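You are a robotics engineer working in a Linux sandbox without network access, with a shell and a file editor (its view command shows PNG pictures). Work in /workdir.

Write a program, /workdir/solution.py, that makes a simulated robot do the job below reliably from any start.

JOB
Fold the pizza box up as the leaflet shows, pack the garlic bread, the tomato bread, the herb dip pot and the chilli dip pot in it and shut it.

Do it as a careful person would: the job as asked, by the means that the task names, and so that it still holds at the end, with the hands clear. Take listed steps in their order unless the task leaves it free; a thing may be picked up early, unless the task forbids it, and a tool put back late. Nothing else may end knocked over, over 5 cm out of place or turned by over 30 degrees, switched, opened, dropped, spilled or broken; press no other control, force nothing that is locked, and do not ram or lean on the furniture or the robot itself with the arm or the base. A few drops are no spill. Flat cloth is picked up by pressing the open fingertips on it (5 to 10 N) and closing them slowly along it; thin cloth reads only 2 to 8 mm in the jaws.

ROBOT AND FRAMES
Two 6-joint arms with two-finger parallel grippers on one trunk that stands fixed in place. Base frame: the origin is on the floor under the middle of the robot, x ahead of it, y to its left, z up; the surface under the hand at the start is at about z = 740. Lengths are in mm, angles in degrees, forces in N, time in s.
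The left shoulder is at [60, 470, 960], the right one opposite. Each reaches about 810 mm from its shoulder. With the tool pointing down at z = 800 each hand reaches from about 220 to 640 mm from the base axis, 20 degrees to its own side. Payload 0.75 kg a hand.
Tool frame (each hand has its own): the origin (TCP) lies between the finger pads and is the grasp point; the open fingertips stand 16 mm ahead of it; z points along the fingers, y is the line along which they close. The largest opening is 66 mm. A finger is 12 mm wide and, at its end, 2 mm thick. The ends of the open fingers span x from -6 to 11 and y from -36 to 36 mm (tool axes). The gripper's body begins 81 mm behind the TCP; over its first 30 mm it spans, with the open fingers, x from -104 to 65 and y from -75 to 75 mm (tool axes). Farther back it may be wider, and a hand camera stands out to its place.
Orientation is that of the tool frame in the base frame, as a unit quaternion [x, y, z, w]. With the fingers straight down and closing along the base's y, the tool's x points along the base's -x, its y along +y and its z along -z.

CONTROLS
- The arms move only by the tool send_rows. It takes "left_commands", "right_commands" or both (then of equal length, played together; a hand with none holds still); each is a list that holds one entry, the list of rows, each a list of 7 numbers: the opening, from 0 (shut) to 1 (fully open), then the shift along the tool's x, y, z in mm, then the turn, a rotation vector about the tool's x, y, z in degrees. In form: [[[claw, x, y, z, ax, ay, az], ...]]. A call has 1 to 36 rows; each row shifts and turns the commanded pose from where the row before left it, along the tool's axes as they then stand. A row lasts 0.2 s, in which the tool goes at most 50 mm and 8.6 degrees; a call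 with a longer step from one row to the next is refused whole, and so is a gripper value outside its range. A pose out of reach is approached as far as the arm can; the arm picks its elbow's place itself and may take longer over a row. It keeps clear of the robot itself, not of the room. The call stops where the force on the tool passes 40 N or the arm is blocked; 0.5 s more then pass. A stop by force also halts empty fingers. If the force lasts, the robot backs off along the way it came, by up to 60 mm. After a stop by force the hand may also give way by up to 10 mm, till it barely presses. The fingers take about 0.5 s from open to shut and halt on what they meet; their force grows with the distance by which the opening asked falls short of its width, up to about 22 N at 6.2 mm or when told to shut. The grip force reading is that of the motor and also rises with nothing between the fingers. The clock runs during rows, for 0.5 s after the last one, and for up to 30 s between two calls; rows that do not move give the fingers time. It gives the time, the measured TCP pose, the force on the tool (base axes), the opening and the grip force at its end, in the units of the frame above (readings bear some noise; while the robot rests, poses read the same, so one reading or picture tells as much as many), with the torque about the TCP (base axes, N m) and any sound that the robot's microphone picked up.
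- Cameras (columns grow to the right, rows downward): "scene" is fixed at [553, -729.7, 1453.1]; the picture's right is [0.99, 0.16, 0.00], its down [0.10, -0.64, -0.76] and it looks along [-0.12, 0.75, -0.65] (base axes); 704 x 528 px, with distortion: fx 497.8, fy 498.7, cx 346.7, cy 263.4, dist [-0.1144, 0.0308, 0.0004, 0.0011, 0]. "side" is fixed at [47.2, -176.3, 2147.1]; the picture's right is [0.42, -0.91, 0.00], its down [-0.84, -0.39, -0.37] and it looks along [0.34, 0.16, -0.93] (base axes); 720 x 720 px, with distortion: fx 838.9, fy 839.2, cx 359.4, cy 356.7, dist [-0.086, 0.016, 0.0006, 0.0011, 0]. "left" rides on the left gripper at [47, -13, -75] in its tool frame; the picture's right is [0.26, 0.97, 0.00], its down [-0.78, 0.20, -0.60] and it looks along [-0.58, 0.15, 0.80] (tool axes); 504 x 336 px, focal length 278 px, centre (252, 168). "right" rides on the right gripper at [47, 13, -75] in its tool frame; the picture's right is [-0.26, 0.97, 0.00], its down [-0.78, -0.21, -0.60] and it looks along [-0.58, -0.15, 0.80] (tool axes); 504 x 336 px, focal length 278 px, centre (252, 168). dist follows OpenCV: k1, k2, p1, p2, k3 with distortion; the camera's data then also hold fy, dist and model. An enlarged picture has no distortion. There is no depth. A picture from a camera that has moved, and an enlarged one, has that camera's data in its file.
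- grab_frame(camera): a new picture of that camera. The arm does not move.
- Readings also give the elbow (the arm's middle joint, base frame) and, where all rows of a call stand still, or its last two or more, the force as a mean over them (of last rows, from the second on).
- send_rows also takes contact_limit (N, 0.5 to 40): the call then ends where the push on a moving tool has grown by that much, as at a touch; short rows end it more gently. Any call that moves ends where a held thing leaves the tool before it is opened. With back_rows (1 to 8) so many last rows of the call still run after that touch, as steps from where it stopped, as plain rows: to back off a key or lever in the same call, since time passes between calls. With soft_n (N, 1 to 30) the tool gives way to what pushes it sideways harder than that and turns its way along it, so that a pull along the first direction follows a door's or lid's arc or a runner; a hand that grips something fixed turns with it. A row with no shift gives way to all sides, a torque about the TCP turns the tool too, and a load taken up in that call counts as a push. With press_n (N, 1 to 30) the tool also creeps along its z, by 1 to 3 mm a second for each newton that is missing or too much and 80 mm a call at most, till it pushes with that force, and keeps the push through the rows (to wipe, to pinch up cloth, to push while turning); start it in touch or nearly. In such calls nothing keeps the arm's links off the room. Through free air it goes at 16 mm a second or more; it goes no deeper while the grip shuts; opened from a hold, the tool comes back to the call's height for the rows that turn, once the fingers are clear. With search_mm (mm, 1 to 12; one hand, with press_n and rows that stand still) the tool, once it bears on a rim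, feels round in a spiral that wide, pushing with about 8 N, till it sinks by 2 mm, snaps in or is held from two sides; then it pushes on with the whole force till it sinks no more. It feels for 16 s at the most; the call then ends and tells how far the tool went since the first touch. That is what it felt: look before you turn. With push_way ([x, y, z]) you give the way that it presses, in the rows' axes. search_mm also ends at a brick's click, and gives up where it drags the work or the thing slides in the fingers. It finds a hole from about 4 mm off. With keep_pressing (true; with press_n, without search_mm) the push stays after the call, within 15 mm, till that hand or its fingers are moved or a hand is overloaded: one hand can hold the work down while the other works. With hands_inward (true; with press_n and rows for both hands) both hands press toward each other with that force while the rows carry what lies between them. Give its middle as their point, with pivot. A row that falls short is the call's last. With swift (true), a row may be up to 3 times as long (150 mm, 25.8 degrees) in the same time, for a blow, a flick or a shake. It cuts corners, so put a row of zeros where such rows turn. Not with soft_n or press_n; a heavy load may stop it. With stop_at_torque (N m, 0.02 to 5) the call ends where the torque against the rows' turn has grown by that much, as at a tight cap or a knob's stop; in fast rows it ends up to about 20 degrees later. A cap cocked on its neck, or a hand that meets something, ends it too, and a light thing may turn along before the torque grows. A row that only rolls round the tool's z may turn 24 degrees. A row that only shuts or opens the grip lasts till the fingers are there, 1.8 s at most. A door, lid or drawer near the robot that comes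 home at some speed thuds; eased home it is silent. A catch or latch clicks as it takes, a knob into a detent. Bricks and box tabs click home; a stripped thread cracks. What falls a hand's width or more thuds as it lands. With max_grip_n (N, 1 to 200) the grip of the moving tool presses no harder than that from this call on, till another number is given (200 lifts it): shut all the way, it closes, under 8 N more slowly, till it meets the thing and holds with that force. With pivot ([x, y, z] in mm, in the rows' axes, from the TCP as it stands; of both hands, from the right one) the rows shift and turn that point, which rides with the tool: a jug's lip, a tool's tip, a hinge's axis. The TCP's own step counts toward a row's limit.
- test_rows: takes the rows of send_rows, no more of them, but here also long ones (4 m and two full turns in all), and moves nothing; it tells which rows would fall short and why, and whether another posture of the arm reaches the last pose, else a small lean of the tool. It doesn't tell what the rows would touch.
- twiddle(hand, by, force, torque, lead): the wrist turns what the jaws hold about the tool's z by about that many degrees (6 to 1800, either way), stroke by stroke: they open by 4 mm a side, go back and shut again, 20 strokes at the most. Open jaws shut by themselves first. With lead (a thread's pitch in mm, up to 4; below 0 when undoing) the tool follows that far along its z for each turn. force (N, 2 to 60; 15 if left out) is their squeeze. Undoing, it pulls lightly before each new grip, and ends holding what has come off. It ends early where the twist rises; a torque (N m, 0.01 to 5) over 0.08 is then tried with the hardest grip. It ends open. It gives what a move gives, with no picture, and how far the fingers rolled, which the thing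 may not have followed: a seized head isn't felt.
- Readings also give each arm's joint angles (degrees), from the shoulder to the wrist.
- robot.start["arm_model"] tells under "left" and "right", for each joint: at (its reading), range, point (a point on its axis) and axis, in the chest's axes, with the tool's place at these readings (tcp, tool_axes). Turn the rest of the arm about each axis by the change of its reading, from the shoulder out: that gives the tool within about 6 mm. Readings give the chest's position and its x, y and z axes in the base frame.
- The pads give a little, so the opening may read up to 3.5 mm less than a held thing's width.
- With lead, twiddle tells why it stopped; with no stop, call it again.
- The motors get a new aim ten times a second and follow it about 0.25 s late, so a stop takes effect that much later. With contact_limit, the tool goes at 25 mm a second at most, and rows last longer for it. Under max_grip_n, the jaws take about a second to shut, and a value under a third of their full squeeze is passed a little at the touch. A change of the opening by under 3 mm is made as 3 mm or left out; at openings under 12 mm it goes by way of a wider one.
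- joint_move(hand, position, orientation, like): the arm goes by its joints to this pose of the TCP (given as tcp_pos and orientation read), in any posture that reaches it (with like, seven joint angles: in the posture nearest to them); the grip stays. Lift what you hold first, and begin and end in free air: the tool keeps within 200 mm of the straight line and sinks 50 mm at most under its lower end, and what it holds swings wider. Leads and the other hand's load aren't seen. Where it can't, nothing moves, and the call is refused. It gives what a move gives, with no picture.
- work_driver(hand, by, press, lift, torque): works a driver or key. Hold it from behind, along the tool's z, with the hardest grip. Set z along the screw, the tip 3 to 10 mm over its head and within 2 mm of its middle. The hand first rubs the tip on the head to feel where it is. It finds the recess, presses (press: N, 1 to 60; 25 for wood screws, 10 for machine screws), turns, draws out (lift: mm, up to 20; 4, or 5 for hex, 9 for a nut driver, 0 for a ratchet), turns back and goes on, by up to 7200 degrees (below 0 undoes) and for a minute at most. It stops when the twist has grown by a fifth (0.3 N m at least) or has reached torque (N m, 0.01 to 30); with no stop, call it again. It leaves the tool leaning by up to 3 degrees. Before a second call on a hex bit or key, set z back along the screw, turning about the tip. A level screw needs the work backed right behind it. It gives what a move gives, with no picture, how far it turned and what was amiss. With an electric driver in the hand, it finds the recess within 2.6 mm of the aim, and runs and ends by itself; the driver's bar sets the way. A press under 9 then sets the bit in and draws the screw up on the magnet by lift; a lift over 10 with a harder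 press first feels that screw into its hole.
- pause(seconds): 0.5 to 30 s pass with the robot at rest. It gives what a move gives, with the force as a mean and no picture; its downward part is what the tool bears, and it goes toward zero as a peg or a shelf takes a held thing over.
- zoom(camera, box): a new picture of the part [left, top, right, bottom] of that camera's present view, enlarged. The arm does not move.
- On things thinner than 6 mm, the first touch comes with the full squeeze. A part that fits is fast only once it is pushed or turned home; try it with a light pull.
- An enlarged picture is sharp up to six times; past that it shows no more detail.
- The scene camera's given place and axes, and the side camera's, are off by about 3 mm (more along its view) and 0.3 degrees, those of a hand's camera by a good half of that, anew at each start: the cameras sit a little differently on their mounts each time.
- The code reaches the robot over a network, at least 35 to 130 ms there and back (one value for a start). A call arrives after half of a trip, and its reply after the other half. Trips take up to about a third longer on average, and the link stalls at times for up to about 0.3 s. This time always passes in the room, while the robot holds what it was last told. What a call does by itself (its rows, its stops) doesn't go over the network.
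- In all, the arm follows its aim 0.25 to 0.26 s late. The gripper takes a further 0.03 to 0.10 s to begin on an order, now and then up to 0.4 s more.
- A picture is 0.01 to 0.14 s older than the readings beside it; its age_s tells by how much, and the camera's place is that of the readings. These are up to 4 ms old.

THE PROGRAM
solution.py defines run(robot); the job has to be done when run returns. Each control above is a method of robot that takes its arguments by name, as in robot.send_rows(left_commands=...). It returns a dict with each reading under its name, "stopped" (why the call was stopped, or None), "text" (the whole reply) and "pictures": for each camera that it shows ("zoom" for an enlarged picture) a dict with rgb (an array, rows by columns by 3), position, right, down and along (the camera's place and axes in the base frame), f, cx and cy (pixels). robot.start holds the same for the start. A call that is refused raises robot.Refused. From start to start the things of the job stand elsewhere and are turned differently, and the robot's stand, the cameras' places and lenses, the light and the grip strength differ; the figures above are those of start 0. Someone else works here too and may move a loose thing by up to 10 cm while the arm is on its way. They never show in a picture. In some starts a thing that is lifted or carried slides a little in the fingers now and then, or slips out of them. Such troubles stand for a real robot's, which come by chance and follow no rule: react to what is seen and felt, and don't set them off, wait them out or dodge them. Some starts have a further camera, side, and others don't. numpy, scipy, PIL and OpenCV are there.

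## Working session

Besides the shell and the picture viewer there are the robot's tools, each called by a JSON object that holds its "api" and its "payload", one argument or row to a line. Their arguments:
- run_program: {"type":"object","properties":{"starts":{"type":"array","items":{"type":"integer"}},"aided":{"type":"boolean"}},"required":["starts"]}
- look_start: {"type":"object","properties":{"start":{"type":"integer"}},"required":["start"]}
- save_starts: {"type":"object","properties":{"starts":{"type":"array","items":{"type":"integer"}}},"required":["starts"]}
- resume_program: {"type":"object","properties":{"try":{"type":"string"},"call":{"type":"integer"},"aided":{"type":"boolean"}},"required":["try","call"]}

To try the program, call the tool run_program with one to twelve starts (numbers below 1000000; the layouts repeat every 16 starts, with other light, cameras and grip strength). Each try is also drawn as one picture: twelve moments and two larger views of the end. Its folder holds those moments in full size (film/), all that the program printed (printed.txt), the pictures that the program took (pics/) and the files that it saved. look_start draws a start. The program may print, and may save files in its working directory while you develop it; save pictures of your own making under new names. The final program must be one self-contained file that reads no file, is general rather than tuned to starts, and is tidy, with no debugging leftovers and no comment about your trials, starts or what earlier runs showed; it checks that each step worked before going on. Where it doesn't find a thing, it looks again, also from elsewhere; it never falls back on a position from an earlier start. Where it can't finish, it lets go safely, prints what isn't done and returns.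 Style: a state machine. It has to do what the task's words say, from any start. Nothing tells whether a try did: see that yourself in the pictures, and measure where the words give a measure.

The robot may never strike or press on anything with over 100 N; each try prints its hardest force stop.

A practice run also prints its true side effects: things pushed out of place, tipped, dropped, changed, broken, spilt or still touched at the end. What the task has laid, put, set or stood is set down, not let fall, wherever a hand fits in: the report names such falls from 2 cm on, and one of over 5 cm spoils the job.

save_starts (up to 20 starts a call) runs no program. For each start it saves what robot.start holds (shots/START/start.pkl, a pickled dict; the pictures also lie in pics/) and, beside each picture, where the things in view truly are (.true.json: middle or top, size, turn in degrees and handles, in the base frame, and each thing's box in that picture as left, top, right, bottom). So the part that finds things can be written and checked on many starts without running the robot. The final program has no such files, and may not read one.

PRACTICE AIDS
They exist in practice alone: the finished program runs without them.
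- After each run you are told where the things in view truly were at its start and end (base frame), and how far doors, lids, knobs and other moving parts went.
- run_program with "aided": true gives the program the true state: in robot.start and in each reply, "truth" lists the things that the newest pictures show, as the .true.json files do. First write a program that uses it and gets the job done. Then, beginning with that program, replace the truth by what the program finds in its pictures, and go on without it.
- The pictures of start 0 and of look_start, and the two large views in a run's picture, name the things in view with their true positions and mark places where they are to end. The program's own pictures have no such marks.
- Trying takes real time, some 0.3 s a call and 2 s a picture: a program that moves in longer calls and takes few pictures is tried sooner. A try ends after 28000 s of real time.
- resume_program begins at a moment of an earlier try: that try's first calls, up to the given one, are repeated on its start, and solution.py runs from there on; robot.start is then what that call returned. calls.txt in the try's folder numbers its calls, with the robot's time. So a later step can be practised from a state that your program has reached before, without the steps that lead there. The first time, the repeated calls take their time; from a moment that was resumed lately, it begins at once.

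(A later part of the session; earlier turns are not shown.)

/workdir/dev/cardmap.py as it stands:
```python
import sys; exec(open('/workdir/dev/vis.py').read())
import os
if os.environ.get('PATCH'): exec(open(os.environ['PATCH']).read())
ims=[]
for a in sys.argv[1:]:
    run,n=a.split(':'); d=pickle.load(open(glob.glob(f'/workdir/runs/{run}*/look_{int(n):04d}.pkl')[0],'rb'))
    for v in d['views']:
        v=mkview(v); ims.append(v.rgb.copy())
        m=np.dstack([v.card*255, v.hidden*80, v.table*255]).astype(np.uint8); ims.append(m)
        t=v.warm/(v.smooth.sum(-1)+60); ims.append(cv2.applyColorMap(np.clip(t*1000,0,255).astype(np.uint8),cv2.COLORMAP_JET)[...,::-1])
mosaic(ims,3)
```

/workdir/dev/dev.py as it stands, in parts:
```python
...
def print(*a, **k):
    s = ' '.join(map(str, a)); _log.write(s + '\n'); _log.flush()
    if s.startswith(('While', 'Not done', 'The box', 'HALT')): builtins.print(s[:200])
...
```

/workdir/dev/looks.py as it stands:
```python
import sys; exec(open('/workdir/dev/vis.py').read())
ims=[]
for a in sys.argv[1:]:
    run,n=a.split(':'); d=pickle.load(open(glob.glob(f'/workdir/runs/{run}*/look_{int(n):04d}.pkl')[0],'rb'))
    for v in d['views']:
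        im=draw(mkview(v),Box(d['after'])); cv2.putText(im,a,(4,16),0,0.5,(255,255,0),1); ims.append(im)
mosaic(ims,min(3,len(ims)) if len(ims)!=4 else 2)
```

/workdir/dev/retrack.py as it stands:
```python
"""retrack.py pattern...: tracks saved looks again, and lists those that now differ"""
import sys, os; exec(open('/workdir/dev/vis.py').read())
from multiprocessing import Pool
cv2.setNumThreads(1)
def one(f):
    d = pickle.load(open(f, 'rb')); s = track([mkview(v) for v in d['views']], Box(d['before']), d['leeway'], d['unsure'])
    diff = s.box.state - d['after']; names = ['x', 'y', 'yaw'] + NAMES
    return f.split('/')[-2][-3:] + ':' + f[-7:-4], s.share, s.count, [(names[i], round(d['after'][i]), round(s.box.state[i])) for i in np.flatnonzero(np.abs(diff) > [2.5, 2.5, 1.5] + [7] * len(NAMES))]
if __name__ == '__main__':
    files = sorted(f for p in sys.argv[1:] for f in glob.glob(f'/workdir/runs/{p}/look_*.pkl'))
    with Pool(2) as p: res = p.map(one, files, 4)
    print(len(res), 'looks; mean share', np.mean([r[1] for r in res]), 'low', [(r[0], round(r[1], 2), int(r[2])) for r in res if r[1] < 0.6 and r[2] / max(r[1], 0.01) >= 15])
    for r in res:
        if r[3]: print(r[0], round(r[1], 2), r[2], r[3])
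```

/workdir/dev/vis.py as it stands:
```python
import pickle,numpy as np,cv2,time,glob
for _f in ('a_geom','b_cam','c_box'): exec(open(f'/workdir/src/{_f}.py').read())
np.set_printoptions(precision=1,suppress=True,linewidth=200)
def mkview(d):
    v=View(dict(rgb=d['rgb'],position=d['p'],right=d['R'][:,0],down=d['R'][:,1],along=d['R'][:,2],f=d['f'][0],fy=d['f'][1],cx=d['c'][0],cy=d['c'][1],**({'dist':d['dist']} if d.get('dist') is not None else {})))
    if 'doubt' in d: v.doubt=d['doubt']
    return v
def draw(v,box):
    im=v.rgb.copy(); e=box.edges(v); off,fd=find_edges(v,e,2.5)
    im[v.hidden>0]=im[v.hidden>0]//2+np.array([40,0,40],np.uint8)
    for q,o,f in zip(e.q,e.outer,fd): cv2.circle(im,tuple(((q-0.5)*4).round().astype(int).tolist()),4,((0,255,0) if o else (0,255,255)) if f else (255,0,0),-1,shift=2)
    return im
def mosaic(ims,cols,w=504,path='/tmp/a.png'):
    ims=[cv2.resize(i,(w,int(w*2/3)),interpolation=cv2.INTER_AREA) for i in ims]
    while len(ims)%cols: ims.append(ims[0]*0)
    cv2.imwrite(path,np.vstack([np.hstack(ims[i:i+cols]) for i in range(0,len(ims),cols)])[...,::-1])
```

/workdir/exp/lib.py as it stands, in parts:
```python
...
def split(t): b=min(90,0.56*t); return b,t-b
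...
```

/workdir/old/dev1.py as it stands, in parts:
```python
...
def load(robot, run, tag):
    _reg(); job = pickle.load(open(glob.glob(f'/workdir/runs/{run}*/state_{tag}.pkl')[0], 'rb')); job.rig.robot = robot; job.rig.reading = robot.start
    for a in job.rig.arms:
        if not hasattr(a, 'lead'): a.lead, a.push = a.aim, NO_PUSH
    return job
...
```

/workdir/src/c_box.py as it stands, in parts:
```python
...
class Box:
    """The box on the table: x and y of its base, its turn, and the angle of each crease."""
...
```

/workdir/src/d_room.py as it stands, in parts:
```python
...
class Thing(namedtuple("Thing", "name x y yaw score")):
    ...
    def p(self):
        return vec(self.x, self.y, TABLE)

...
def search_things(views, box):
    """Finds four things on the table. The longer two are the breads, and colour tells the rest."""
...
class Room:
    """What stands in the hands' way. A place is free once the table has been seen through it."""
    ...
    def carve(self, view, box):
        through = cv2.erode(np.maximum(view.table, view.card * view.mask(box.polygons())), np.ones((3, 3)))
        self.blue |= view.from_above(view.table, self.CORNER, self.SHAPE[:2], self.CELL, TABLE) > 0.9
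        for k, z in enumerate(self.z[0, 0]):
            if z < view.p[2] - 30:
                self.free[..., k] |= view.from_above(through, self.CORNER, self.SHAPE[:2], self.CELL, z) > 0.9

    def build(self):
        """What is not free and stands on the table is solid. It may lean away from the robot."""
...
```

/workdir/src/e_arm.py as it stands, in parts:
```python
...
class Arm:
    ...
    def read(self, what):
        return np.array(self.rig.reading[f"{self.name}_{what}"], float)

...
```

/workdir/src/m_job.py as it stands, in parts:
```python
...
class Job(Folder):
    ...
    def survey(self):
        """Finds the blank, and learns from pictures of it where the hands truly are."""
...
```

```bash
cd /workdir && python3 dev/cardmap.py 110_start167:189 110_start165:269 && grep -n -B6 -A4 'look 189' runs/110_start167/log.txt | cut -c1-200; python3 dev/retrack.py '128_start18*' '128_start19[1-689]' '114_*' | cut -c1-900
```

```text
32-   w 58.1 50.2
33-  look 164 l 0.99/193 [405.9 126.8  -1.2] err [ 0.9 -9.2 -0.2] fW 5/5
34-== raise_walls @164 t=358 real=278
35-  look 170 l 1.00/83 [405.2 125.4  -1.2] err [  0.2 -10.6  -0.2] 
36-  STOP 183 send_rows left hand out of reach, approached as far as the arm can: row 7 (row 7: the arm can't take that pose from this posture; short by 5.0 mm and 4.0 degrees)
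37-   w 57.0 49.4
38:  look 189 l 0.92/165 [402.  125.2  -0.4] err [ 1.  -9.8 -0.4] fW 46/19
39-== raise_walls @189 t=398 real=307
40-  look 195 l 0.60/33 [408.6 124.9  -0.5] err [  7.6 -10.1  -0.5] fW 44/19
41-   miss [-15.4   2.3 -18.3] F [ 5.1 -4.5  2.5]
42-  look 203 l 0.97/188 [401.7 125.5  -0.4] err [ 0.7 -9.5 -0.4] fW 21/19 fFE -1 fBE -1/0
2110 looks; mean share 0.9596752705819946 low [('177:368', np.float64(0.42), 22), ('181:358', np.float64(0.34), 12), ('182:374', np.float64(0.31), 17), ('184:411', np.float64(0.32), 18), ('186:737', np.float64(0.57), 131), ('193:477', np.float64(0.36), 23), ('194:367', np.float64(0.45), 24), ('199:386', np.float64(0.35), 21), ('199:404', np.float64(0.39), 15)]
176:547 0.68 118 [('y', 120, 116)]
176:752 0.96 160 [('y', 226, 221), ('back wall', 83, 92)]
178:486 0.96 123 [('front wall', 85, 77)]
178:856 0.9 241 [('near wing', 88, 98)]
178:002 0.92 250 [('x', 419, 416)]
179:303 0.98 130 [('inner wall', 10, 2)]
179:591 0.94 711 [('front wall', 79, 87)]
182:570 0.98 149 [('near wing', 12, 21)]
184:590 0.6 83 [('y', 124, 122)]
184:600 0.74 432 [('wall top', 54, 81), ('flap', 54, 32)]
184:861 0.95 156 [('x', 414, 418)]
184:865 1.0 274 [('x', 412, 415)]
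185:720 0.85 172 [('y', 161, 152)]
185:724 0.93 255 [('x', 418, 421)]
188:570 0.89 262 [('near wing', 92, 103)]
190:716 0.97 183 [('y', 214, 207)]
186:737 0.57 131 [('lid', 96, 87)]
191:765 0.97 197 [('y', 137, 128)]
193:763 1.0 21 [('x', 420, 423)]
193:968 0.95 194 [('flap', -2, 121)]
198:402 0.98 131 [('front wall', 77, 86)]
198:733 0.99 194 [('y', 188, 197), ('flap', 85, 67)]
199:884 0.97 207 [('y', 192, 187), ('flap', 88, 70)]
```

View /tmp/a.png

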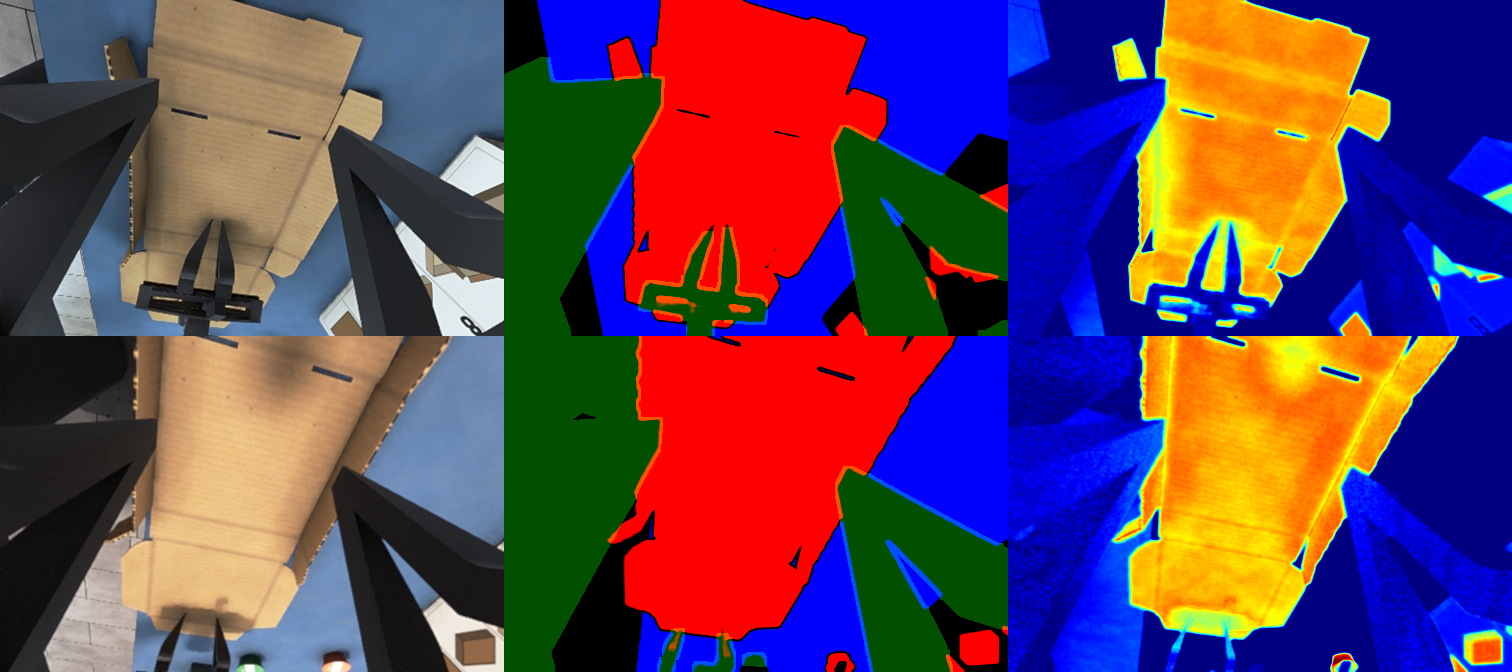

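```bash
cd /workdir && python3 dev/looks.py 128_start186:737 128_start193:477 128_start194:367 128_start199:386 128_start199:404 114_start182:374 && for s in 193:477 194:367 199:386; do grep -B3 -A9 "look ${s#*:} " runs/128_start${s%:*}/log.txt | cut -c1-170; echo; done; grep -B6 -A3 'look 737' runs/128_start186/log.txt | cut -c1-170
```

```text
  look 475 l 0.76/108 [401.8  91.4  -1.2] err  FW 57 WT 6 IW 0
== raise_front @475 t=997 real=919
== lock_front @475 t=997 real=919
  look 477 l 0.36/23 [401.7  92.8  -1.1] err  
While locking the inner wall: the box does not look as expected
   at look < hover < prepare < roll_front < lock_front
  look 491 * 0.97/729 [403.7  92.7  -1.5] err  
== lock_front @491 t=1032 real=940
  look 495 l 1.00/29 [403.4  94.2  -1.4] err  
While locking the inner wall: the inner wall has not gone in
   at squeeze_front < roll_front < lock_front
  look 518 * 0.98/644 [403.2  69.8  -1.4] err  FW 53 WT 14 IW 10
== lock_front @518 t=1106 real=1006

  look 365 l 0.70/114 [390.  105.4  -0.5] err  FW 57 WT 6 IW 0
== raise_front @365 t=819 real=721
== lock_front @365 t=819 real=721
  look 367 l 0.46/23 [390.1 106.1   0.4] err  
While locking the inner wall: the box does not look as expected
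   at look < hover < prepare < roll_front < lock_front
  look 381 * 0.95/580 [390.9 104.7  -0.7] err  
== lock_front @381 t=854 real=743
  look 385 l 0.93/26 [391.5 106.6  -0.2] err  
   posture right 6 0
  >> 400 heard: click, click
  look 407 l 0.95/125 [395.2 102.6  -1. ] err  FW 77
== lock_front @407 t=914 real=797

slide [373.1 150.7   1.5] to [387. 125.   0.]
  look 375 l 0.98/52 [372.5 151.6   1.5] err  
  look 381 l 0.88/151 [389.8 122.4  -0.2] err  
  look 386 l 0.34/21 [389.3 123.8   0.8] err  
While locking the inner wall: the box does not look as expected
   at look < hover < prepare < roll_front < lock_front
  look 400 * 0.89/625 [390.7 122.5  -0.4] err  
== lock_front @400 t=900 real=813
  look 404 l 0.39/15 [390.8 123.8   0.1] err  
   posture right 4 0
  >> 420 heard: click, click
  look 426 l 0.97/130 [394.5 118.9  -1. ] err  FW 87
== lock_front @426 t=961 real=878

   pinch the front wall 8.4
== shut @722 t=1601 real=1307
  look 724 l 0.90/80 [424.8 123.2   0.5] err  BW 92 lid 61
  look 733 l 0.94/186 [423.1 126.9   0.5] err  BW 87 lid 89 flap -2
== shut @733 t=1640 real=1338
== check @733 t=1640 real=1338
  look 737 r 0.83/261 [419.5 121.7   0.6] err  BW 88 lid 96
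The box is folded, packed and shut.
```

View /tmp/a.png

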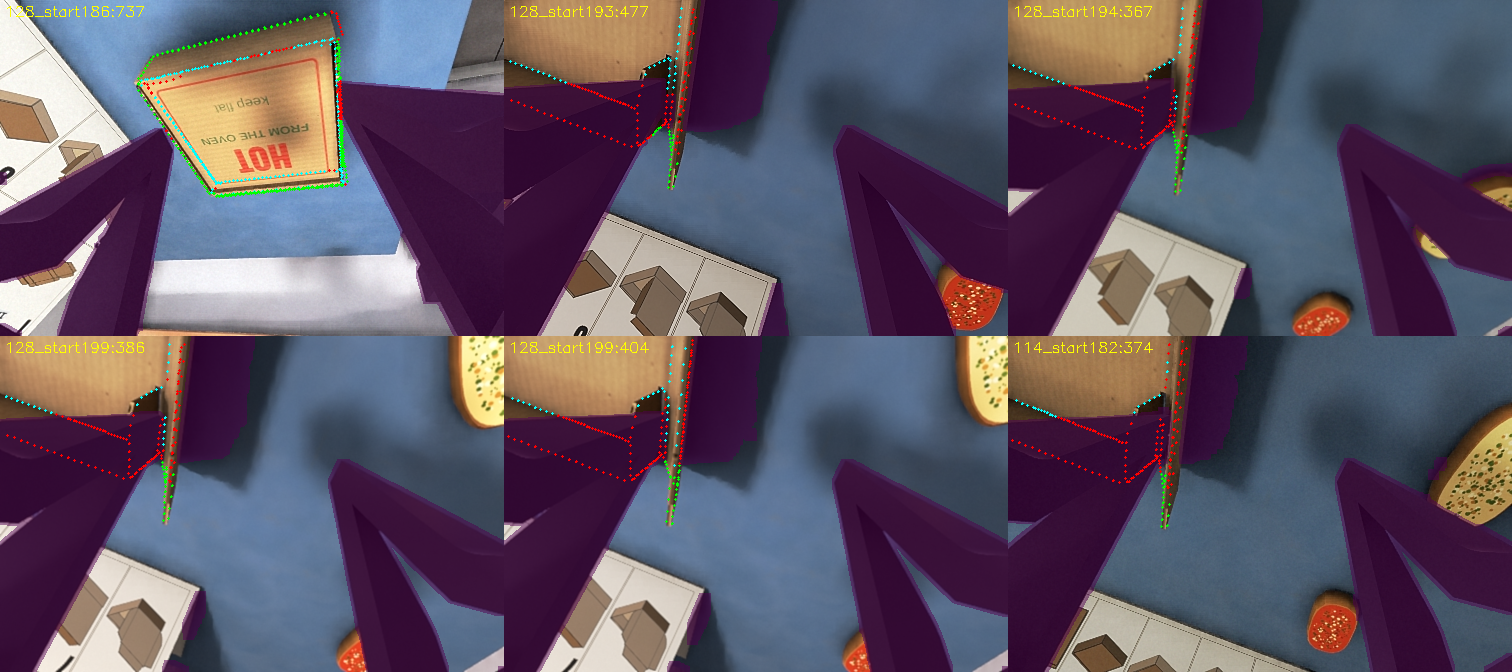

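```bash
cd /workdir && cat > dev/rethings.py <<'EOF'
import sys, os, re; exec(open('/workdir/dev/vis.py').read())
exec(open('/workdir/src/d_room.py').read())
from multiprocessing import Pool
cv2.setNumThreads(1)
def one(f):
    views, st = pickle.load(open(f, 'rb')); views = [mkview(v) for v in views]; box = Box(st)
    found = search_things(views, box); r = Room(); r.things = {t.name: t for t in found}
    for v in views: r.carve(v, box)
    r.build()
    old = [l for l in open(os.path.dirname(f) + '/log.txt') if l.startswith('edge')][-1]
    o = np.array(re.findall(r'(-?\d+),(-?\d+),(-?\d+) s([\d.]+)', old), float)
    n = np.array([(t.x, t.y, t.yaw, t.score) for t in found])
    return f.split('/')[-2], np.abs(n - o)[:, :2].max(), o[:, 3].min(), n[:, 3].min(), old.split()[1], r.edge, int((r.distance < 0).sum())
if __name__ == '__main__':
    files = sorted(f for p in sys.argv[1:] for f in glob.glob(f'/workdir/runs/{p}/survey.pkl'))
    with Pool(2) as p:
        for r in p.imap(one, files): print('%s shift %.1f min score %.2f -> %.2f edge %s -> %s solid %d' % r)
EOF
time python3 dev/rethings.py '128_*' '114_start1{84,90,78}' 114_start184 114_start190 114_start178 110_start163 2>&1 | tail -20
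```

```text
110_start163 shift 0.5 min score 0.69 -> 0.71 edge 255.0 -> 255.0 solid 97234
114_start178 shift 1.0 min score 0.72 -> 0.73 edge 205.0 -> 205.0 solid 116410
114_start184 shift 1.0 min score 0.70 -> 0.68 edge 315.0 -> 315.0 solid 92595
114_start190 shift 1.0 min score 0.74 -> 0.73 edge 265.0 -> 265.0 solid 105756
128_start186 shift 1.0 min score 0.72 -> 0.73 edge 215.0 -> 215.0 solid 90265
128_start187 shift 0.5 min score 0.71 -> 0.71 edge 315.0 -> 315.0 solid 96772
128_start189 shift 0.5 min score 0.76 -> 0.75 edge 215.0 -> 215.0 solid 110834
128_start191 shift 0.5 min score 0.74 -> 0.74 edge 215.0 -> 215.0 solid 113848
128_start192 shift 1.0 min score 0.79 -> 0.80 edge 265.0 -> 265.0 solid 82457
128_start193 shift 0.5 min score 0.69 -> 0.69 edge 215.0 -> 215.0 solid 95620
128_start194 shift 1.0 min score 0.68 -> 0.68 edge 215.0 -> 215.0 solid 113138
128_start195 shift 0.5 min score 0.72 -> 0.73 edge 275.0 -> 275.0 solid 96093
128_start196 shift 0.5 min score 0.75 -> 0.75 edge 265.0 -> 265.0 solid 99300
128_start197 shift 1.0 min score 0.59 -> 0.74 edge 315.0 -> 315.0 solid 91073
128_start198 shift 0.5 min score 0.74 -> 0.74 edge 305.0 -> 305.0 solid 93245
128_start199 shift 1.0 min score 0.73 -> 0.73 edge 205.0 -> 205.0 solid 108735
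real	2m18.084s
user	4m25.005s
sys	0m4.679s
```

```bash
cd /workdir && for s in 186 187 189 191 192 193 194 195 196 198 199; do echo -n "$s: "; grep '^==' runs/128_start$s/log.txt | awk '{print $2}' | uniq -c | awk '{printf "%s%s ", $2, ($1>1? "×"$1:"")}' | sed 's/survey find_things //; s/raise_/r_/g; s/fold_/f_/g'; echo; done; grep -h -A1 -E '^While|STOP|REFUSED|astray|lacks' runs/128_start1{86,87,89,91,92,93,94,95,96,98,99}/log.txt | grep -E 'STOP|REFUSED|astray|lacks| at ' | cut -c1-190
```

```text
186: r_walls×8 f_ears×5 r_walls×3 r_front×3 lock_front×2 r_lid×2 f_wings×10 lift_lid_off×2 pack×5 swing_lid shut×2 check 
187: r_walls×9 f_ears×5 r_walls×4 r_front×3 lock_front×2 r_lid×2 f_wings×9 lift_lid_off×2 pack×5 swing_lid shut×2 check 
189: r_walls×9 f_ears×5 r_walls×3 r_front×3 lock_front×2 r_lid×2 f_wings×10 lift_lid_off×2 pack×5 swing_lid shut×2 check 
191: r_walls×9 f_ears×5 r_walls×3 r_front×3 lock_front×2 r_lid×3 f_wings×9 lift_lid_off×2 pack×5 swing_lid shut×2 check 
192: r_walls×10 f_ears×5 r_walls×3 r_front×3 lock_front×2 r_lid×2 f_wings×10 lift_lid_off×2 pack×5 swing_lid shut×2 check 
193: r_walls×14 f_ears×5 r_walls×2 r_front×3 lock_front×3 r_walls×3 r_front lock_front×2 r_lid×2 f_wings×11 lift_lid_off×2 pack×5 swing_lid shut×2 check 
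194: r_walls×9 f_ears×5 r_walls×2 r_front×3 lock_front×3 r_lid×2 f_wings×10 lift_lid_off×2 pack×5 swing_lid shut×2 check 
195: r_walls×8 f_ears×5 r_walls×3 r_front×3 lock_front×2 r_lid×2 f_wings×15 lift_lid_off×2 pack×5 swing_lid shut×2 check 
196: r_walls×8 f_ears×5 r_walls×3 r_front×3 lock_front×2 r_lid×2 f_wings×10 lift_lid_off×2 pack×6 swing_lid shut×2 check 
198: r_walls×9 f_ears×5 r_walls×3 r_front×3 lock_front×2 r_lid×2 f_wings×9 lift_lid_off×2 pack×5 swing_lid shut×2 check 
199: r_walls×9 f_ears×5 r_walls×3 r_front×3 lock_front×3 r_lid×4 f_wings×12 lift_lid_off×2 pack×5 swing_lid shut×2 check 
  STOP 123 send_rows left hand out of reach, approached as far as the arm can: row 7 (row 7: the arm can't take that pose from this posture; short by 9.0 mm and 5.0 degrees)
   at call < _logged < play < move < go < pry < raise_walls
  STOP 157 send_rows left hand out of reach, approached as far as the arm can: row 7 (row 7: the arm can't take that pose from this posture; short by 9.0 mm and 4.0 degrees)
   at call < _logged < play < move < go < pry < raise_walls
  STOP 274 send_rows stopped in row 4 (left hand): the held thing left the tool; the commanded pose is now the measured one
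  STOP 153 send_rows left hand out of reach, approached as far as the arm can: row 16 (row 16: the arm can't take that pose from this posture; short by 3.0 mm and 4.0 degrees)
  STOP 177 send_rows left hand out of reach, approached as far as the arm can: row 16 (row 16: the arm can't take that pose from this posture; short by 3.0 mm and 4.0 degrees)
  STOP 296 send_rows stopped in row 6 (left hand): the force on the tool passed its limit at 40 N 
While raising the side walls: stopped in row 6 (left hand): the force on the tool passed its limit at 40 N (the readings are from after the stop); the commanded pose is now the measured one
   at call < _logged < play < slide_box < arrange < prepare < bend < raise_walls
  STOP 187 send_rows left hand out of reach, approached as far as the arm can: row 16 (row 16: the arm can't take that pose from this posture; short by 9.0 mm and 3.0 degrees)
  STOP 211 send_rows left hand out of reach, approached as far as the arm can: row 15 (row 15: the arm can't take that pose from this posture; short by 3.0 mm and 2.0 degrees)
  STOP 88 send_rows stopped in row 1 (left hand): the force on the tool passed its limit at 40 N 
While raising the side walls: stopped in row 1 (left hand): the force on the tool passed its limit at 40 N (the readings are from after the stop); the commanded pose is now the measured one
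   at call < _logged < play < grip < bend < raise_walls
  STOP 165 send_rows stopped in row 20 (right hand): the force on the tool passed its limit at 40 N 
  STOP 421 send_rows stopped in row 6 (left hand): the force on the tool passed its limit at 40 N 
While raising back wall and lid: stopped in row 6 (left hand): the force on the tool passed its limit at 40 N (the readings are from after the stop); the commanded pose is now the measured o
   at call < _logged < play < move < leave < lift_lid < raise_lid
  STOP 156 send_rows left hand out of reach, approached as far as the arm can: row 6 (row 6: the arm can't take that pose from this posture; short by 5.0 mm and 1.0 degrees)
   at call < _logged < play < move < go < pry < raise_walls
  STOP 175 send_rows left hand out of reach, approached as far as the arm can: row 16 (row 16: the arm can't take that pose from this posture; short by 3.0 mm and 4.0 degrees)
  STOP 197 send_rows left hand out of reach, approached as far as the arm can: row 16 (row 16: the arm can't take that pose from this posture; short by 3.0 mm and 4.0 degrees)
   at look < hover < prepare < roll_front < lock_front
   at squeeze_front < roll_front < lock_front
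  STOP 168 send_rows left hand out of reach, approached as far as the arm can: row 16 (row 16: the arm can't take that pose from this posture; short by 5.0 mm and 5.0 degrees)
  STOP 192 send_rows left hand out of reach, approached as far as the arm can: row 16 (row 16: the arm can't take that pose from this posture; short by 3.0 mm and 5.0 degrees)
   at look < hover < prepare < roll_front < lock_front
  STOP 133 send_rows left hand out of reach, approached as far as the arm can: row 16 (row 16: the arm can't take that pose from this posture; short by 4.0 mm and 4.0 degrees)
  STOP 158 send_rows left hand out of reach, approached as far as the arm can: row 16 (row 16: the arm can't take that pose from this posture; short by 5.0 mm and 4.0 degrees)
  STOP 549 send_rows stopped in row 3 (right hand): the force on the tool passed its limit at 40 N 
  STOP 613 send_rows stopped in row 3 (right hand): the force on the tool passed its limit at 43 N 
   at pinch < slide_box < arrange < prepare < pry < fold_wings
  STOP 167 send_rows left hand out of reach, approached as far as the arm can: row 16 (row 16: the arm can't take that pose from this posture; short by 6.0 mm and 3.0 degrees)
  STOP 192 send_rows left hand out of reach, approached as far as the arm can: row 16 (row 16: the arm can't take that pose from this posture; short by 6.0 mm and 3.0 degrees)
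  STOP 169 send_rows left hand out of reach, approached as far as the arm can: row 16 (row 16: the arm can't take that pose from this posture; short by 4.0 mm and 3.0 degrees)
  STOP 194 send_rows left hand out of reach, approached as far as the arm can: row 16 (row 16: the arm can't take that pose from this posture; short by 4.0 mm and 3.0 degrees)
   at look < hover < prepare < roll_front < lock_front
  STOP 488 send_rows stopped in row 6 (left hand): the force on the tool passed its limit at 40 N 
While raising back wall and lid: stopped in row 6 (left hand): the force on the tool passed its limit at 40 N (the readings are from after the stop); the commanded pose is now the measured o
   at call < _logged < play < move < leave < lift_lid < raise_lid
  STOP 644 send_rows stopped in row 3 (right hand): the force on the tool passed its limit at 40 N 
```

```bash
cd /workdir && sed -n '/== raise_walls @60/,/== fold_ears/p' runs/128_start186/log.txt | cut -c1-150 | head -70; sed -n '/== raise_walls @60/,/== fold_ears/p' runs/128_start193/log.txt | cut -c1-150 | head -80; sed -n 1,75p src/a_geom.py
```

```text
== raise_walls @60 t=118 real=160
   posture left 10 0
  look 64 l 0.96/46 [399.9 155.7   5.7] err  
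   w 59.5 50.2 50.2
  look 79 l 0.95/164 [399.8 154.4   5.4] err  nW 20
== raise_walls @79 t=176 real=197
   posture left 10 0
  look 83 l 0.93/42 [400.1 156.    5.7] err  
   w 1.9
  look 94 l 0.98/206 [414.5 154.5   3.2] err  nW 58
== raise_walls @94 t=214 real=227
   posture right 12 3
  look 99 l 0.92/45 [414.9 155.9   3.7] err  
   miss [-3.4  1.   2.5] F [-10.9   6.9  20.6]
  look 107 l 0.99/198 [414.8 154.7   3.2] err  nW 90 nFE -20 nBE -20
== raise_walls @107 t=254 real=256
   posture left 11 10
  look 109 l 1.00/96 [414.9 153.9   3.2] err  
   w 57.0 49.9 49.9
  STOP 123 send_rows left hand out of reach, approached as far as the arm can: row 7 (row 7: the arm can't take that pose from this posture; short by 
While raising the side walls: left hand out of reach, approached as far as the arm can: row 7 (row 7: the arm can't take that pose from this posture; 
   at call < _logged < play < move < go < pry < raise_walls
  look 139 * 0.98/771 [410.8 153.4   3.1] err  fW 7
== raise_walls @139 t=316 real=302
   posture left 11 10
  look 143 l 0.96/91 [411.5 152.8   3.2] err  
   w 59.2 50.8 50.8
  STOP 157 send_rows left hand out of reach, approached as far as the arm can: row 7 (row 7: the arm can't take that pose from this posture; short by 
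While raising the side walls: left hand out of reach, approached as far as the arm can: row 7 (row 7: the arm can't take that pose from this posture; 
   at call < _logged < play < move < go < pry < raise_walls
  look 173 * 0.99/770 [407.7 153.4   3.2] err  fW 29
== raise_walls @173 t=387 real=350
  look 175 l 0.84/53 [407.  154.2   3. ] err  
   w 1.9
  look 185 l 0.97/218 [391.6 152.7   5.3] err  fW 59
== raise_walls @185 t=411 real=365
  look 190 l 0.95/55 [392.2 154.3   5.3] err  
   miss [6.6 2.6 1.1] F [ 9.  -2.3 12.3]
  look 198 l 0.96/202 [390.5 152.9   5.7] err  fW 87 fFE -10 fBE -11
== raise_walls @198 t=451 real=393
== fold_ears @198 t=451 real=393
== raise_walls @60 t=116 real=156
slide [370.4  96.5  -7.3] to [400. 125.   0.]
  look 62 l 1.00/60 [370.5  96.3  -7.3] err  
  look 66 r 0.94/33 [369.5  97.3  -7.3] err  
  look 74 l 0.98/206 [402.5 126.5   0.1] err  
  look 79 l 0.98/47 [403.  127.5   0.2] err  
   w 59.7 49.7 49.7
  look 96 l 0.98/160 [402.8 127.    0.1] err  nW 1
== raise_walls @96 t=208 real=231
  look 98 l 0.98/46 [403.  127.4   0.3] err  
   w 57.5 48.1 48.1
  look 114 l 0.98/161 [403.5 127.   -0.2] err  nW 5
== raise_walls @114 t=245 real=266
  look 116 l 0.98/46 [403.7 127.7   0. ] err  
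   w 59.1 48.6 48.6
  look 131 l 0.98/153 [404.5 126.5  -0.4] err  nW 26
== raise_walls @131 t=282 real=300
  look 135 l 0.98/61 [405.1 125.7  -0.6] err  
   w 2.2
  look 147 l 0.98/202 [418.3 123.9  -2.5] err  nW 57
== raise_walls @147 t=312 real=324
  look 152 l 0.95/40 [419.1 125.1  -2. ] err  
   miss [-2.3 -0.5  2.8] F [-10.9   5.   18.9]
  look 160 l 0.98/184 [418.4 123.9  -2.5] err  nW 89 nFE -19 nBE -19
== raise_walls @160 t=351 real=357
   posture left 10 10
  look 162 l 1.00/85 [418.8 123.5  -2.5] err  
  STOP 175 send_rows left hand out of reach, approached as far as the arm can: row 16 (row 16: the arm can't take that pose from this posture; short b
   w 58.9 50.5
  look 181 l 0.97/183 [416.6 124.1  -1.9] err  fW 0
== raise_walls @181 t=383 real=387
   posture left 10 10
  look 187 l 1.00/85 [416.7 124.1  -1.9] err  
  STOP 197 send_rows left hand out of reach, approached as far as the arm can: row 16 (row 16: the arm can't take that pose from this posture; short b
   w 52.7 44.3
  look 203 l 0.97/179 [411.7 124.6  -0.2] err  fW 1
== raise_walls @203 t=423 real=420
   posture left 12 10
  look 209 l 1.00/84 [411.6 124.7  -0.1] err  
   w 38.3 37.5 37.5
  look 222 l 0.98/189 [404.9 126.8   2.7] err  fW 0
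== raise_walls @222 t=463 real=451
  look 224 l 1.00/86 [404.6 126.    2.8] err  
   w 59.9 49.4 49.4
  look 241 l 0.97/184 [403.1 126.9   3.4] err  fW 4
== raise_walls @241 t=494 real=483
   posture left 12 10
  look 243 l 0.99/85 [402.3 127.5   3.4] err  
   w 63.2 52.1 52.1
  look 262 l 0.97/181 [401.7 127.    3.9] err  fW 16
== raise_walls @262 t=528 real=520
  look 266 l 0.93/52 [401.9 128.1   3.8] err  
   w 10.3
  look 278 l 0.95/209 [360.1 130.7   4.5] err  fW 24
== raise_walls @278 t=566 real=548
  look 280 l 0.98/60 [359.5 130.3   4.7] err  
   w 1.9
  look 289 l 0.96/204 [340.7 129.9   7. ] err  fW 56
== raise_walls @289 t=587 real=572
  look 294 l 0.96/55 [341.5 131.1   7. ] err  
   miss [5.7 3.2 3.2] F [ 9.6 -2.9 12.4]
  look 302 l 0.98/197 [339.9 130.7   7.2] err  fW 86 fFE -10 fBE -11
== raise_walls @302 t=626 real=608
== fold_ears @302 t=626 real=608
"""Folds a pizza box from its blank, packs two breads and two dip pots in it and shuts it."""
import math
from collections import Counter, namedtuple
from contextlib import suppress
from itertools import product

import cv2
import numpy as np
from scipy.ndimage import distance_transform_edt, map_coordinates
from scipy.optimize import least_squares
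from scipy.spatial.distance import cdist
from scipy.spatial.transform import Rotation

TABLE = 740.0
X, Y, Z = np.eye(3)
HANDS = ("left", "right")


class Trouble(Exception):
    """A move has not gone as planned."""


class Stopped(Trouble):
    """The robot has cut a move short."""


class NoRoom(Trouble):
    """A move cannot be made wherever the box is put."""


# ------------------------------------------------------------------ geometry

def vec(*a):
    return np.array(a, float)


def unit(v):
    v = np.asarray(v, float)
    return v / np.linalg.norm(v)


def sin(deg):
    return math.sin(math.radians(deg))


def cos(deg):
    return math.cos(math.radians(deg))


def cross(a, b):
    return vec(a[1] * b[2] - a[2] * b[1], a[2] * b[0] - a[0] * b[2], a[0] * b[1] - a[1] * b[0])


def turn(axis, deg):
    return cv2.Rodrigues(unit(axis) * math.radians(deg))[0]


def rotvec(R):
    return np.degrees(Rotation.from_matrix(R).as_rotvec())


def from_rotvec(w):
    return cv2.Rodrigues(np.radians(w))[0]


def rx(a):
    c, s = math.cos(a), math.sin(a)
    return np.array([[1, 0, 0], [0, c, -s], [0, s, c]])


def ry(a):
    c, s = math.cos(a), math.sin(a)
    return np.array([[c, 0, s], [0, 1, 0], [-s, 0, c]])
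```

```bash
cd /workdir && sed -n 75,170p src/a_geom.py; cat dev/dry.py; python3 - <<'EOF'
import pickle
s=pickle.load(open('/workdir/shots/0/start.pkl','rb'))
print({k:v for k,v in s['arm_model']['left'].items() if k in('range','at')})
EOF
```

```text
def rz(a):
    c, s = math.cos(a), math.sin(a)
    return np.array([[c, -s, 0], [s, c, 0], [0, 0, 1]])


def axes(housing, lean=None):
    """The tool's axes with the fingers down and its motor housing toward a level direction.

    With `lean`, the wrist leans toward that vector by as many degrees as it is long."""
    R = np.column_stack([-housing, cross(Z, housing), -Z])
    if lean is not None and np.any(lean):
        R = turn(cross(Z, lean), np.linalg.norm(lean)) @ R
    return R


def jacobian(f, x, step=0.01):
    r = f(x)
    return r, np.column_stack([(f(x + step * e) - r) / step for e in np.eye(len(x))])


# ---------------------------------------------------------------- kinematics

MIRROR = {"left": vec(-1, 1, 1, -1, 1, -1), "right": np.ones(6)}
LOW = np.radians([-175, -104, 2, -175, -105, -175])
HIGH = np.radians([175, 70, 178, 175, 126, 175])
UPPER, FORE, HAND = vec(60, 0, 300), 300.0, 199.8
FLANGE = np.array([[0, 0, 1], [0, 1, 0], [-1, 0, 0.0]])
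ERROR_SPREAD = np.r_[1.5, 0.7, 0.7, 4, 2, 4, 5, 5, 3, 4, 2, 2, 1, 1, 1, 2, 2, 2, 0.2, 0.2, 0.2]
STIFFNESS = vec(2.0, 4.6, 4.0, 1.65, 2.2, 0.5)
NO_ERROR = np.zeros(len(ERROR_SPREAD))


def links(shoulder, q, e=NO_ERROR):
    """Elbow, wrist, TCP, tool axes and joint axes of an arm whose build is off by e."""
    q = q + np.radians(e[:6])
    r1 = rz(q[0])
    r2 = r1 @ ry(q[1])
    r3 = r2 @ ry(q[2] - math.pi / 2)
    r4 = r3 @ rx(q[3])
    r5 = r4 @ ry(q[4])
    r6 = r5 @ rx(q[5])
    elbow = shoulder + e[6:9] + r1[:, 0] * e[9] + r2 @ UPPER + r2[:, 2] * e[10]
    wrist = elbow + r3[:, 0] * (FORE + e[11]) + r4 @ e[12:15]
    R = r6 @ FLANGE
    tcp = wrist + R[:, 2] * HAND + R @ e[15:18]
    if e is not NO_ERROR:
        R = R @ from_rotvec(e[18:])
    return elbow, wrist, tcp, R, np.array([Z, r2[:, 1], r3[:, 1], r4[:, 0], r5[:, 1], r6[:, 0]])


def forward(shoulder, q, e=NO_ERROR):
    return links(shoulder, q, e)[2:4]


def inverse(shoulder, p, R, like):
    """The joint angles of a pose with the wrist set as in `like`, or None if it is out of reach."""
    w = p - HAND * R[:, 2] - shoulder
    out = math.hypot(w[0], w[1])
    d, upper, bend = math.hypot(out, w[2]), np.linalg.norm(UPPER), math.atan2(UPPER[0], UPPER[2])
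    if not 100 < d < upper + FORE - 0.1:
        return None
    q1 = math.atan2(w[1], w[0])
    q2 = math.atan2(out, w[2]) - math.acos((upper**2 + d * d - FORE**2) / (2 * upper * d)) - bend
    q3 = math.pi - math.acos((upper**2 + FORE**2 - d * d) / (2 * upper * FORE)) + bend
    M = (rz(q1) @ ry(q2 + q3 - math.pi / 2)).T @ R @ FLANGE.T
    q = vec(q1, q2, q3, math.atan2(M[1, 0], -M[2, 0]), math.acos(max(-1, min(1, M[0, 0]))),
            math.atan2(M[0, 1], M[0, 2]))
    if like[4] < 0:
        q[3:] = q[3] - math.copysign(math.pi, q[3]), -q[4], q[5] + math.pi
    q[5] += 2 * math.pi * round((like[5] - q[5]) / (2 * math.pi))
    return q


def give_way(shoulder, q, force):
    """How far each joint's aim has to lie beyond it for the fingertips to push with a force."""
    elbow, wrist, tcp, R, axes = links(shoulder, q)
    levers = (tcp + 16 * R[:, 2] - np.array([shoulder, shoulder, elbow, wrist, wrist, wrist])) / 1000
    return np.radians((np.cross(levers, force) * axes).sum(1) / STIFFNESS)


def sag_and_friction(shoulder, q):
    """How far each joint gives way to the arm's weight, and half of its dead band."""
    elbow, wrist, tcp, R, axes = links(shoulder, q)
    arms = np.array([elbow - shoulder, wrist - elbow, tcp - wrist, 100 * R[:, 0]]) / 1000
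    give = np.array([[0, 0, 0, 0], [3.35, 2.05, 0.88, 0], [0, 1.58, 0.65, 0],
                     [0, 0, 2.47, -0.91], [0, 0, 1.85, -1.07], [0, 0, 0, 0]])
    sag = (np.cross(give @ arms, -Z) * axes).sum(1)
    return np.radians(sag), np.radians([0.26, 0.13 + 0.51 * abs(sag[1]), 0.45, 0.17, 0.15, 0.3])

"""dry run of the planning from a saved state: dry.py run call [until]"""
import sys, os, glob, time
os.makedirs('/tmp/dry', exist_ok=True); os.chdir('/tmp/dry')
__name__ = 'devmod'
for f in sorted(glob.glob('/workdir/src/*.py')) + ['/workdir/dev/dev.py']: exec(compile(open(f).read(), f, 'exec'))
def print(*a, **k): builtins.print(*a)
DEV.update(resume=(sys.argv[1], int(sys.argv[2])), until=(sys.argv[3:] or [None])[0], max_trouble=0)
class Robot:
    class Refused(Exception): pass
    start = dict(time_s=0)
def call(self, control, **kw):
    self.n += 1
    if control == 'send_rows':
        for k, v in kw.items():
            if k.endswith('commands'):
                rows = np.array(v[0]); assert len(rows) <= 36 and np.linalg.norm(rows[:, 1:4], axis=1).max() <= 50 and np.linalg.norm(rows[:, 4:], axis=1).max() <= 8.6
        self.reading['time_s'] += 0.2 * len(rows) + 0.5
    return dict(stopped=None, text='')
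Rig.call = call
Arm.joints = lambda self: self.aim
def width(self):
    st = [f.name for f in traceback.extract_stack()]
    return self.gap if self.gap > 0 else 45 if 'pack' in st and 'slide_box' not in st else 60 if 'pry' in st else 8
Arm.width = width
Arm.read = lambda self, what: np.zeros(3)
def look(self, arm, leeway=4):
    self.rig.n += 1; self.box = self.box.folded({k: v[0] for k, v in self.unsure.items()}); self.unsure = {}
Worker.look = look
Job.find_thing = lambda self, *a: 0
_tabs = Folder.press_tabs_home
Folder.press_tabs_home = lambda self: _tabs(self) or self.unsure.update({"front wall": (88, 4), "wall top": (86, 4), "inner wall": (94, 6)})
DEBUG_TELL = DEBUG_SNAP = DEBUG_MISS = DEBUG_W = lambda *a: None
def DEBUG_STATE(job, state):
    print(f"== {state} @{job.rig.n} t={job.rig.reading['time_s']:.0f} cpu={time.time() - DEV['t0']:.0f}", job.box.state[:3])
    if state == DEV['until']: raise _Halt
if os.environ.get('EXTRA'): exec(open(os.environ['EXTRA']).read())
run(Robot())
{'at': [41.42, 11.17, 0.0, 84.31, 0.01, 85.8, 41.26], 'range': [[-175.0, 175.0], [-104.0, 70.0], [0.0, 0.0], [2.0, 178.0], [-175.0, 175.0], [-105.0, 126.0], [-175.0, 175.0]]}
```

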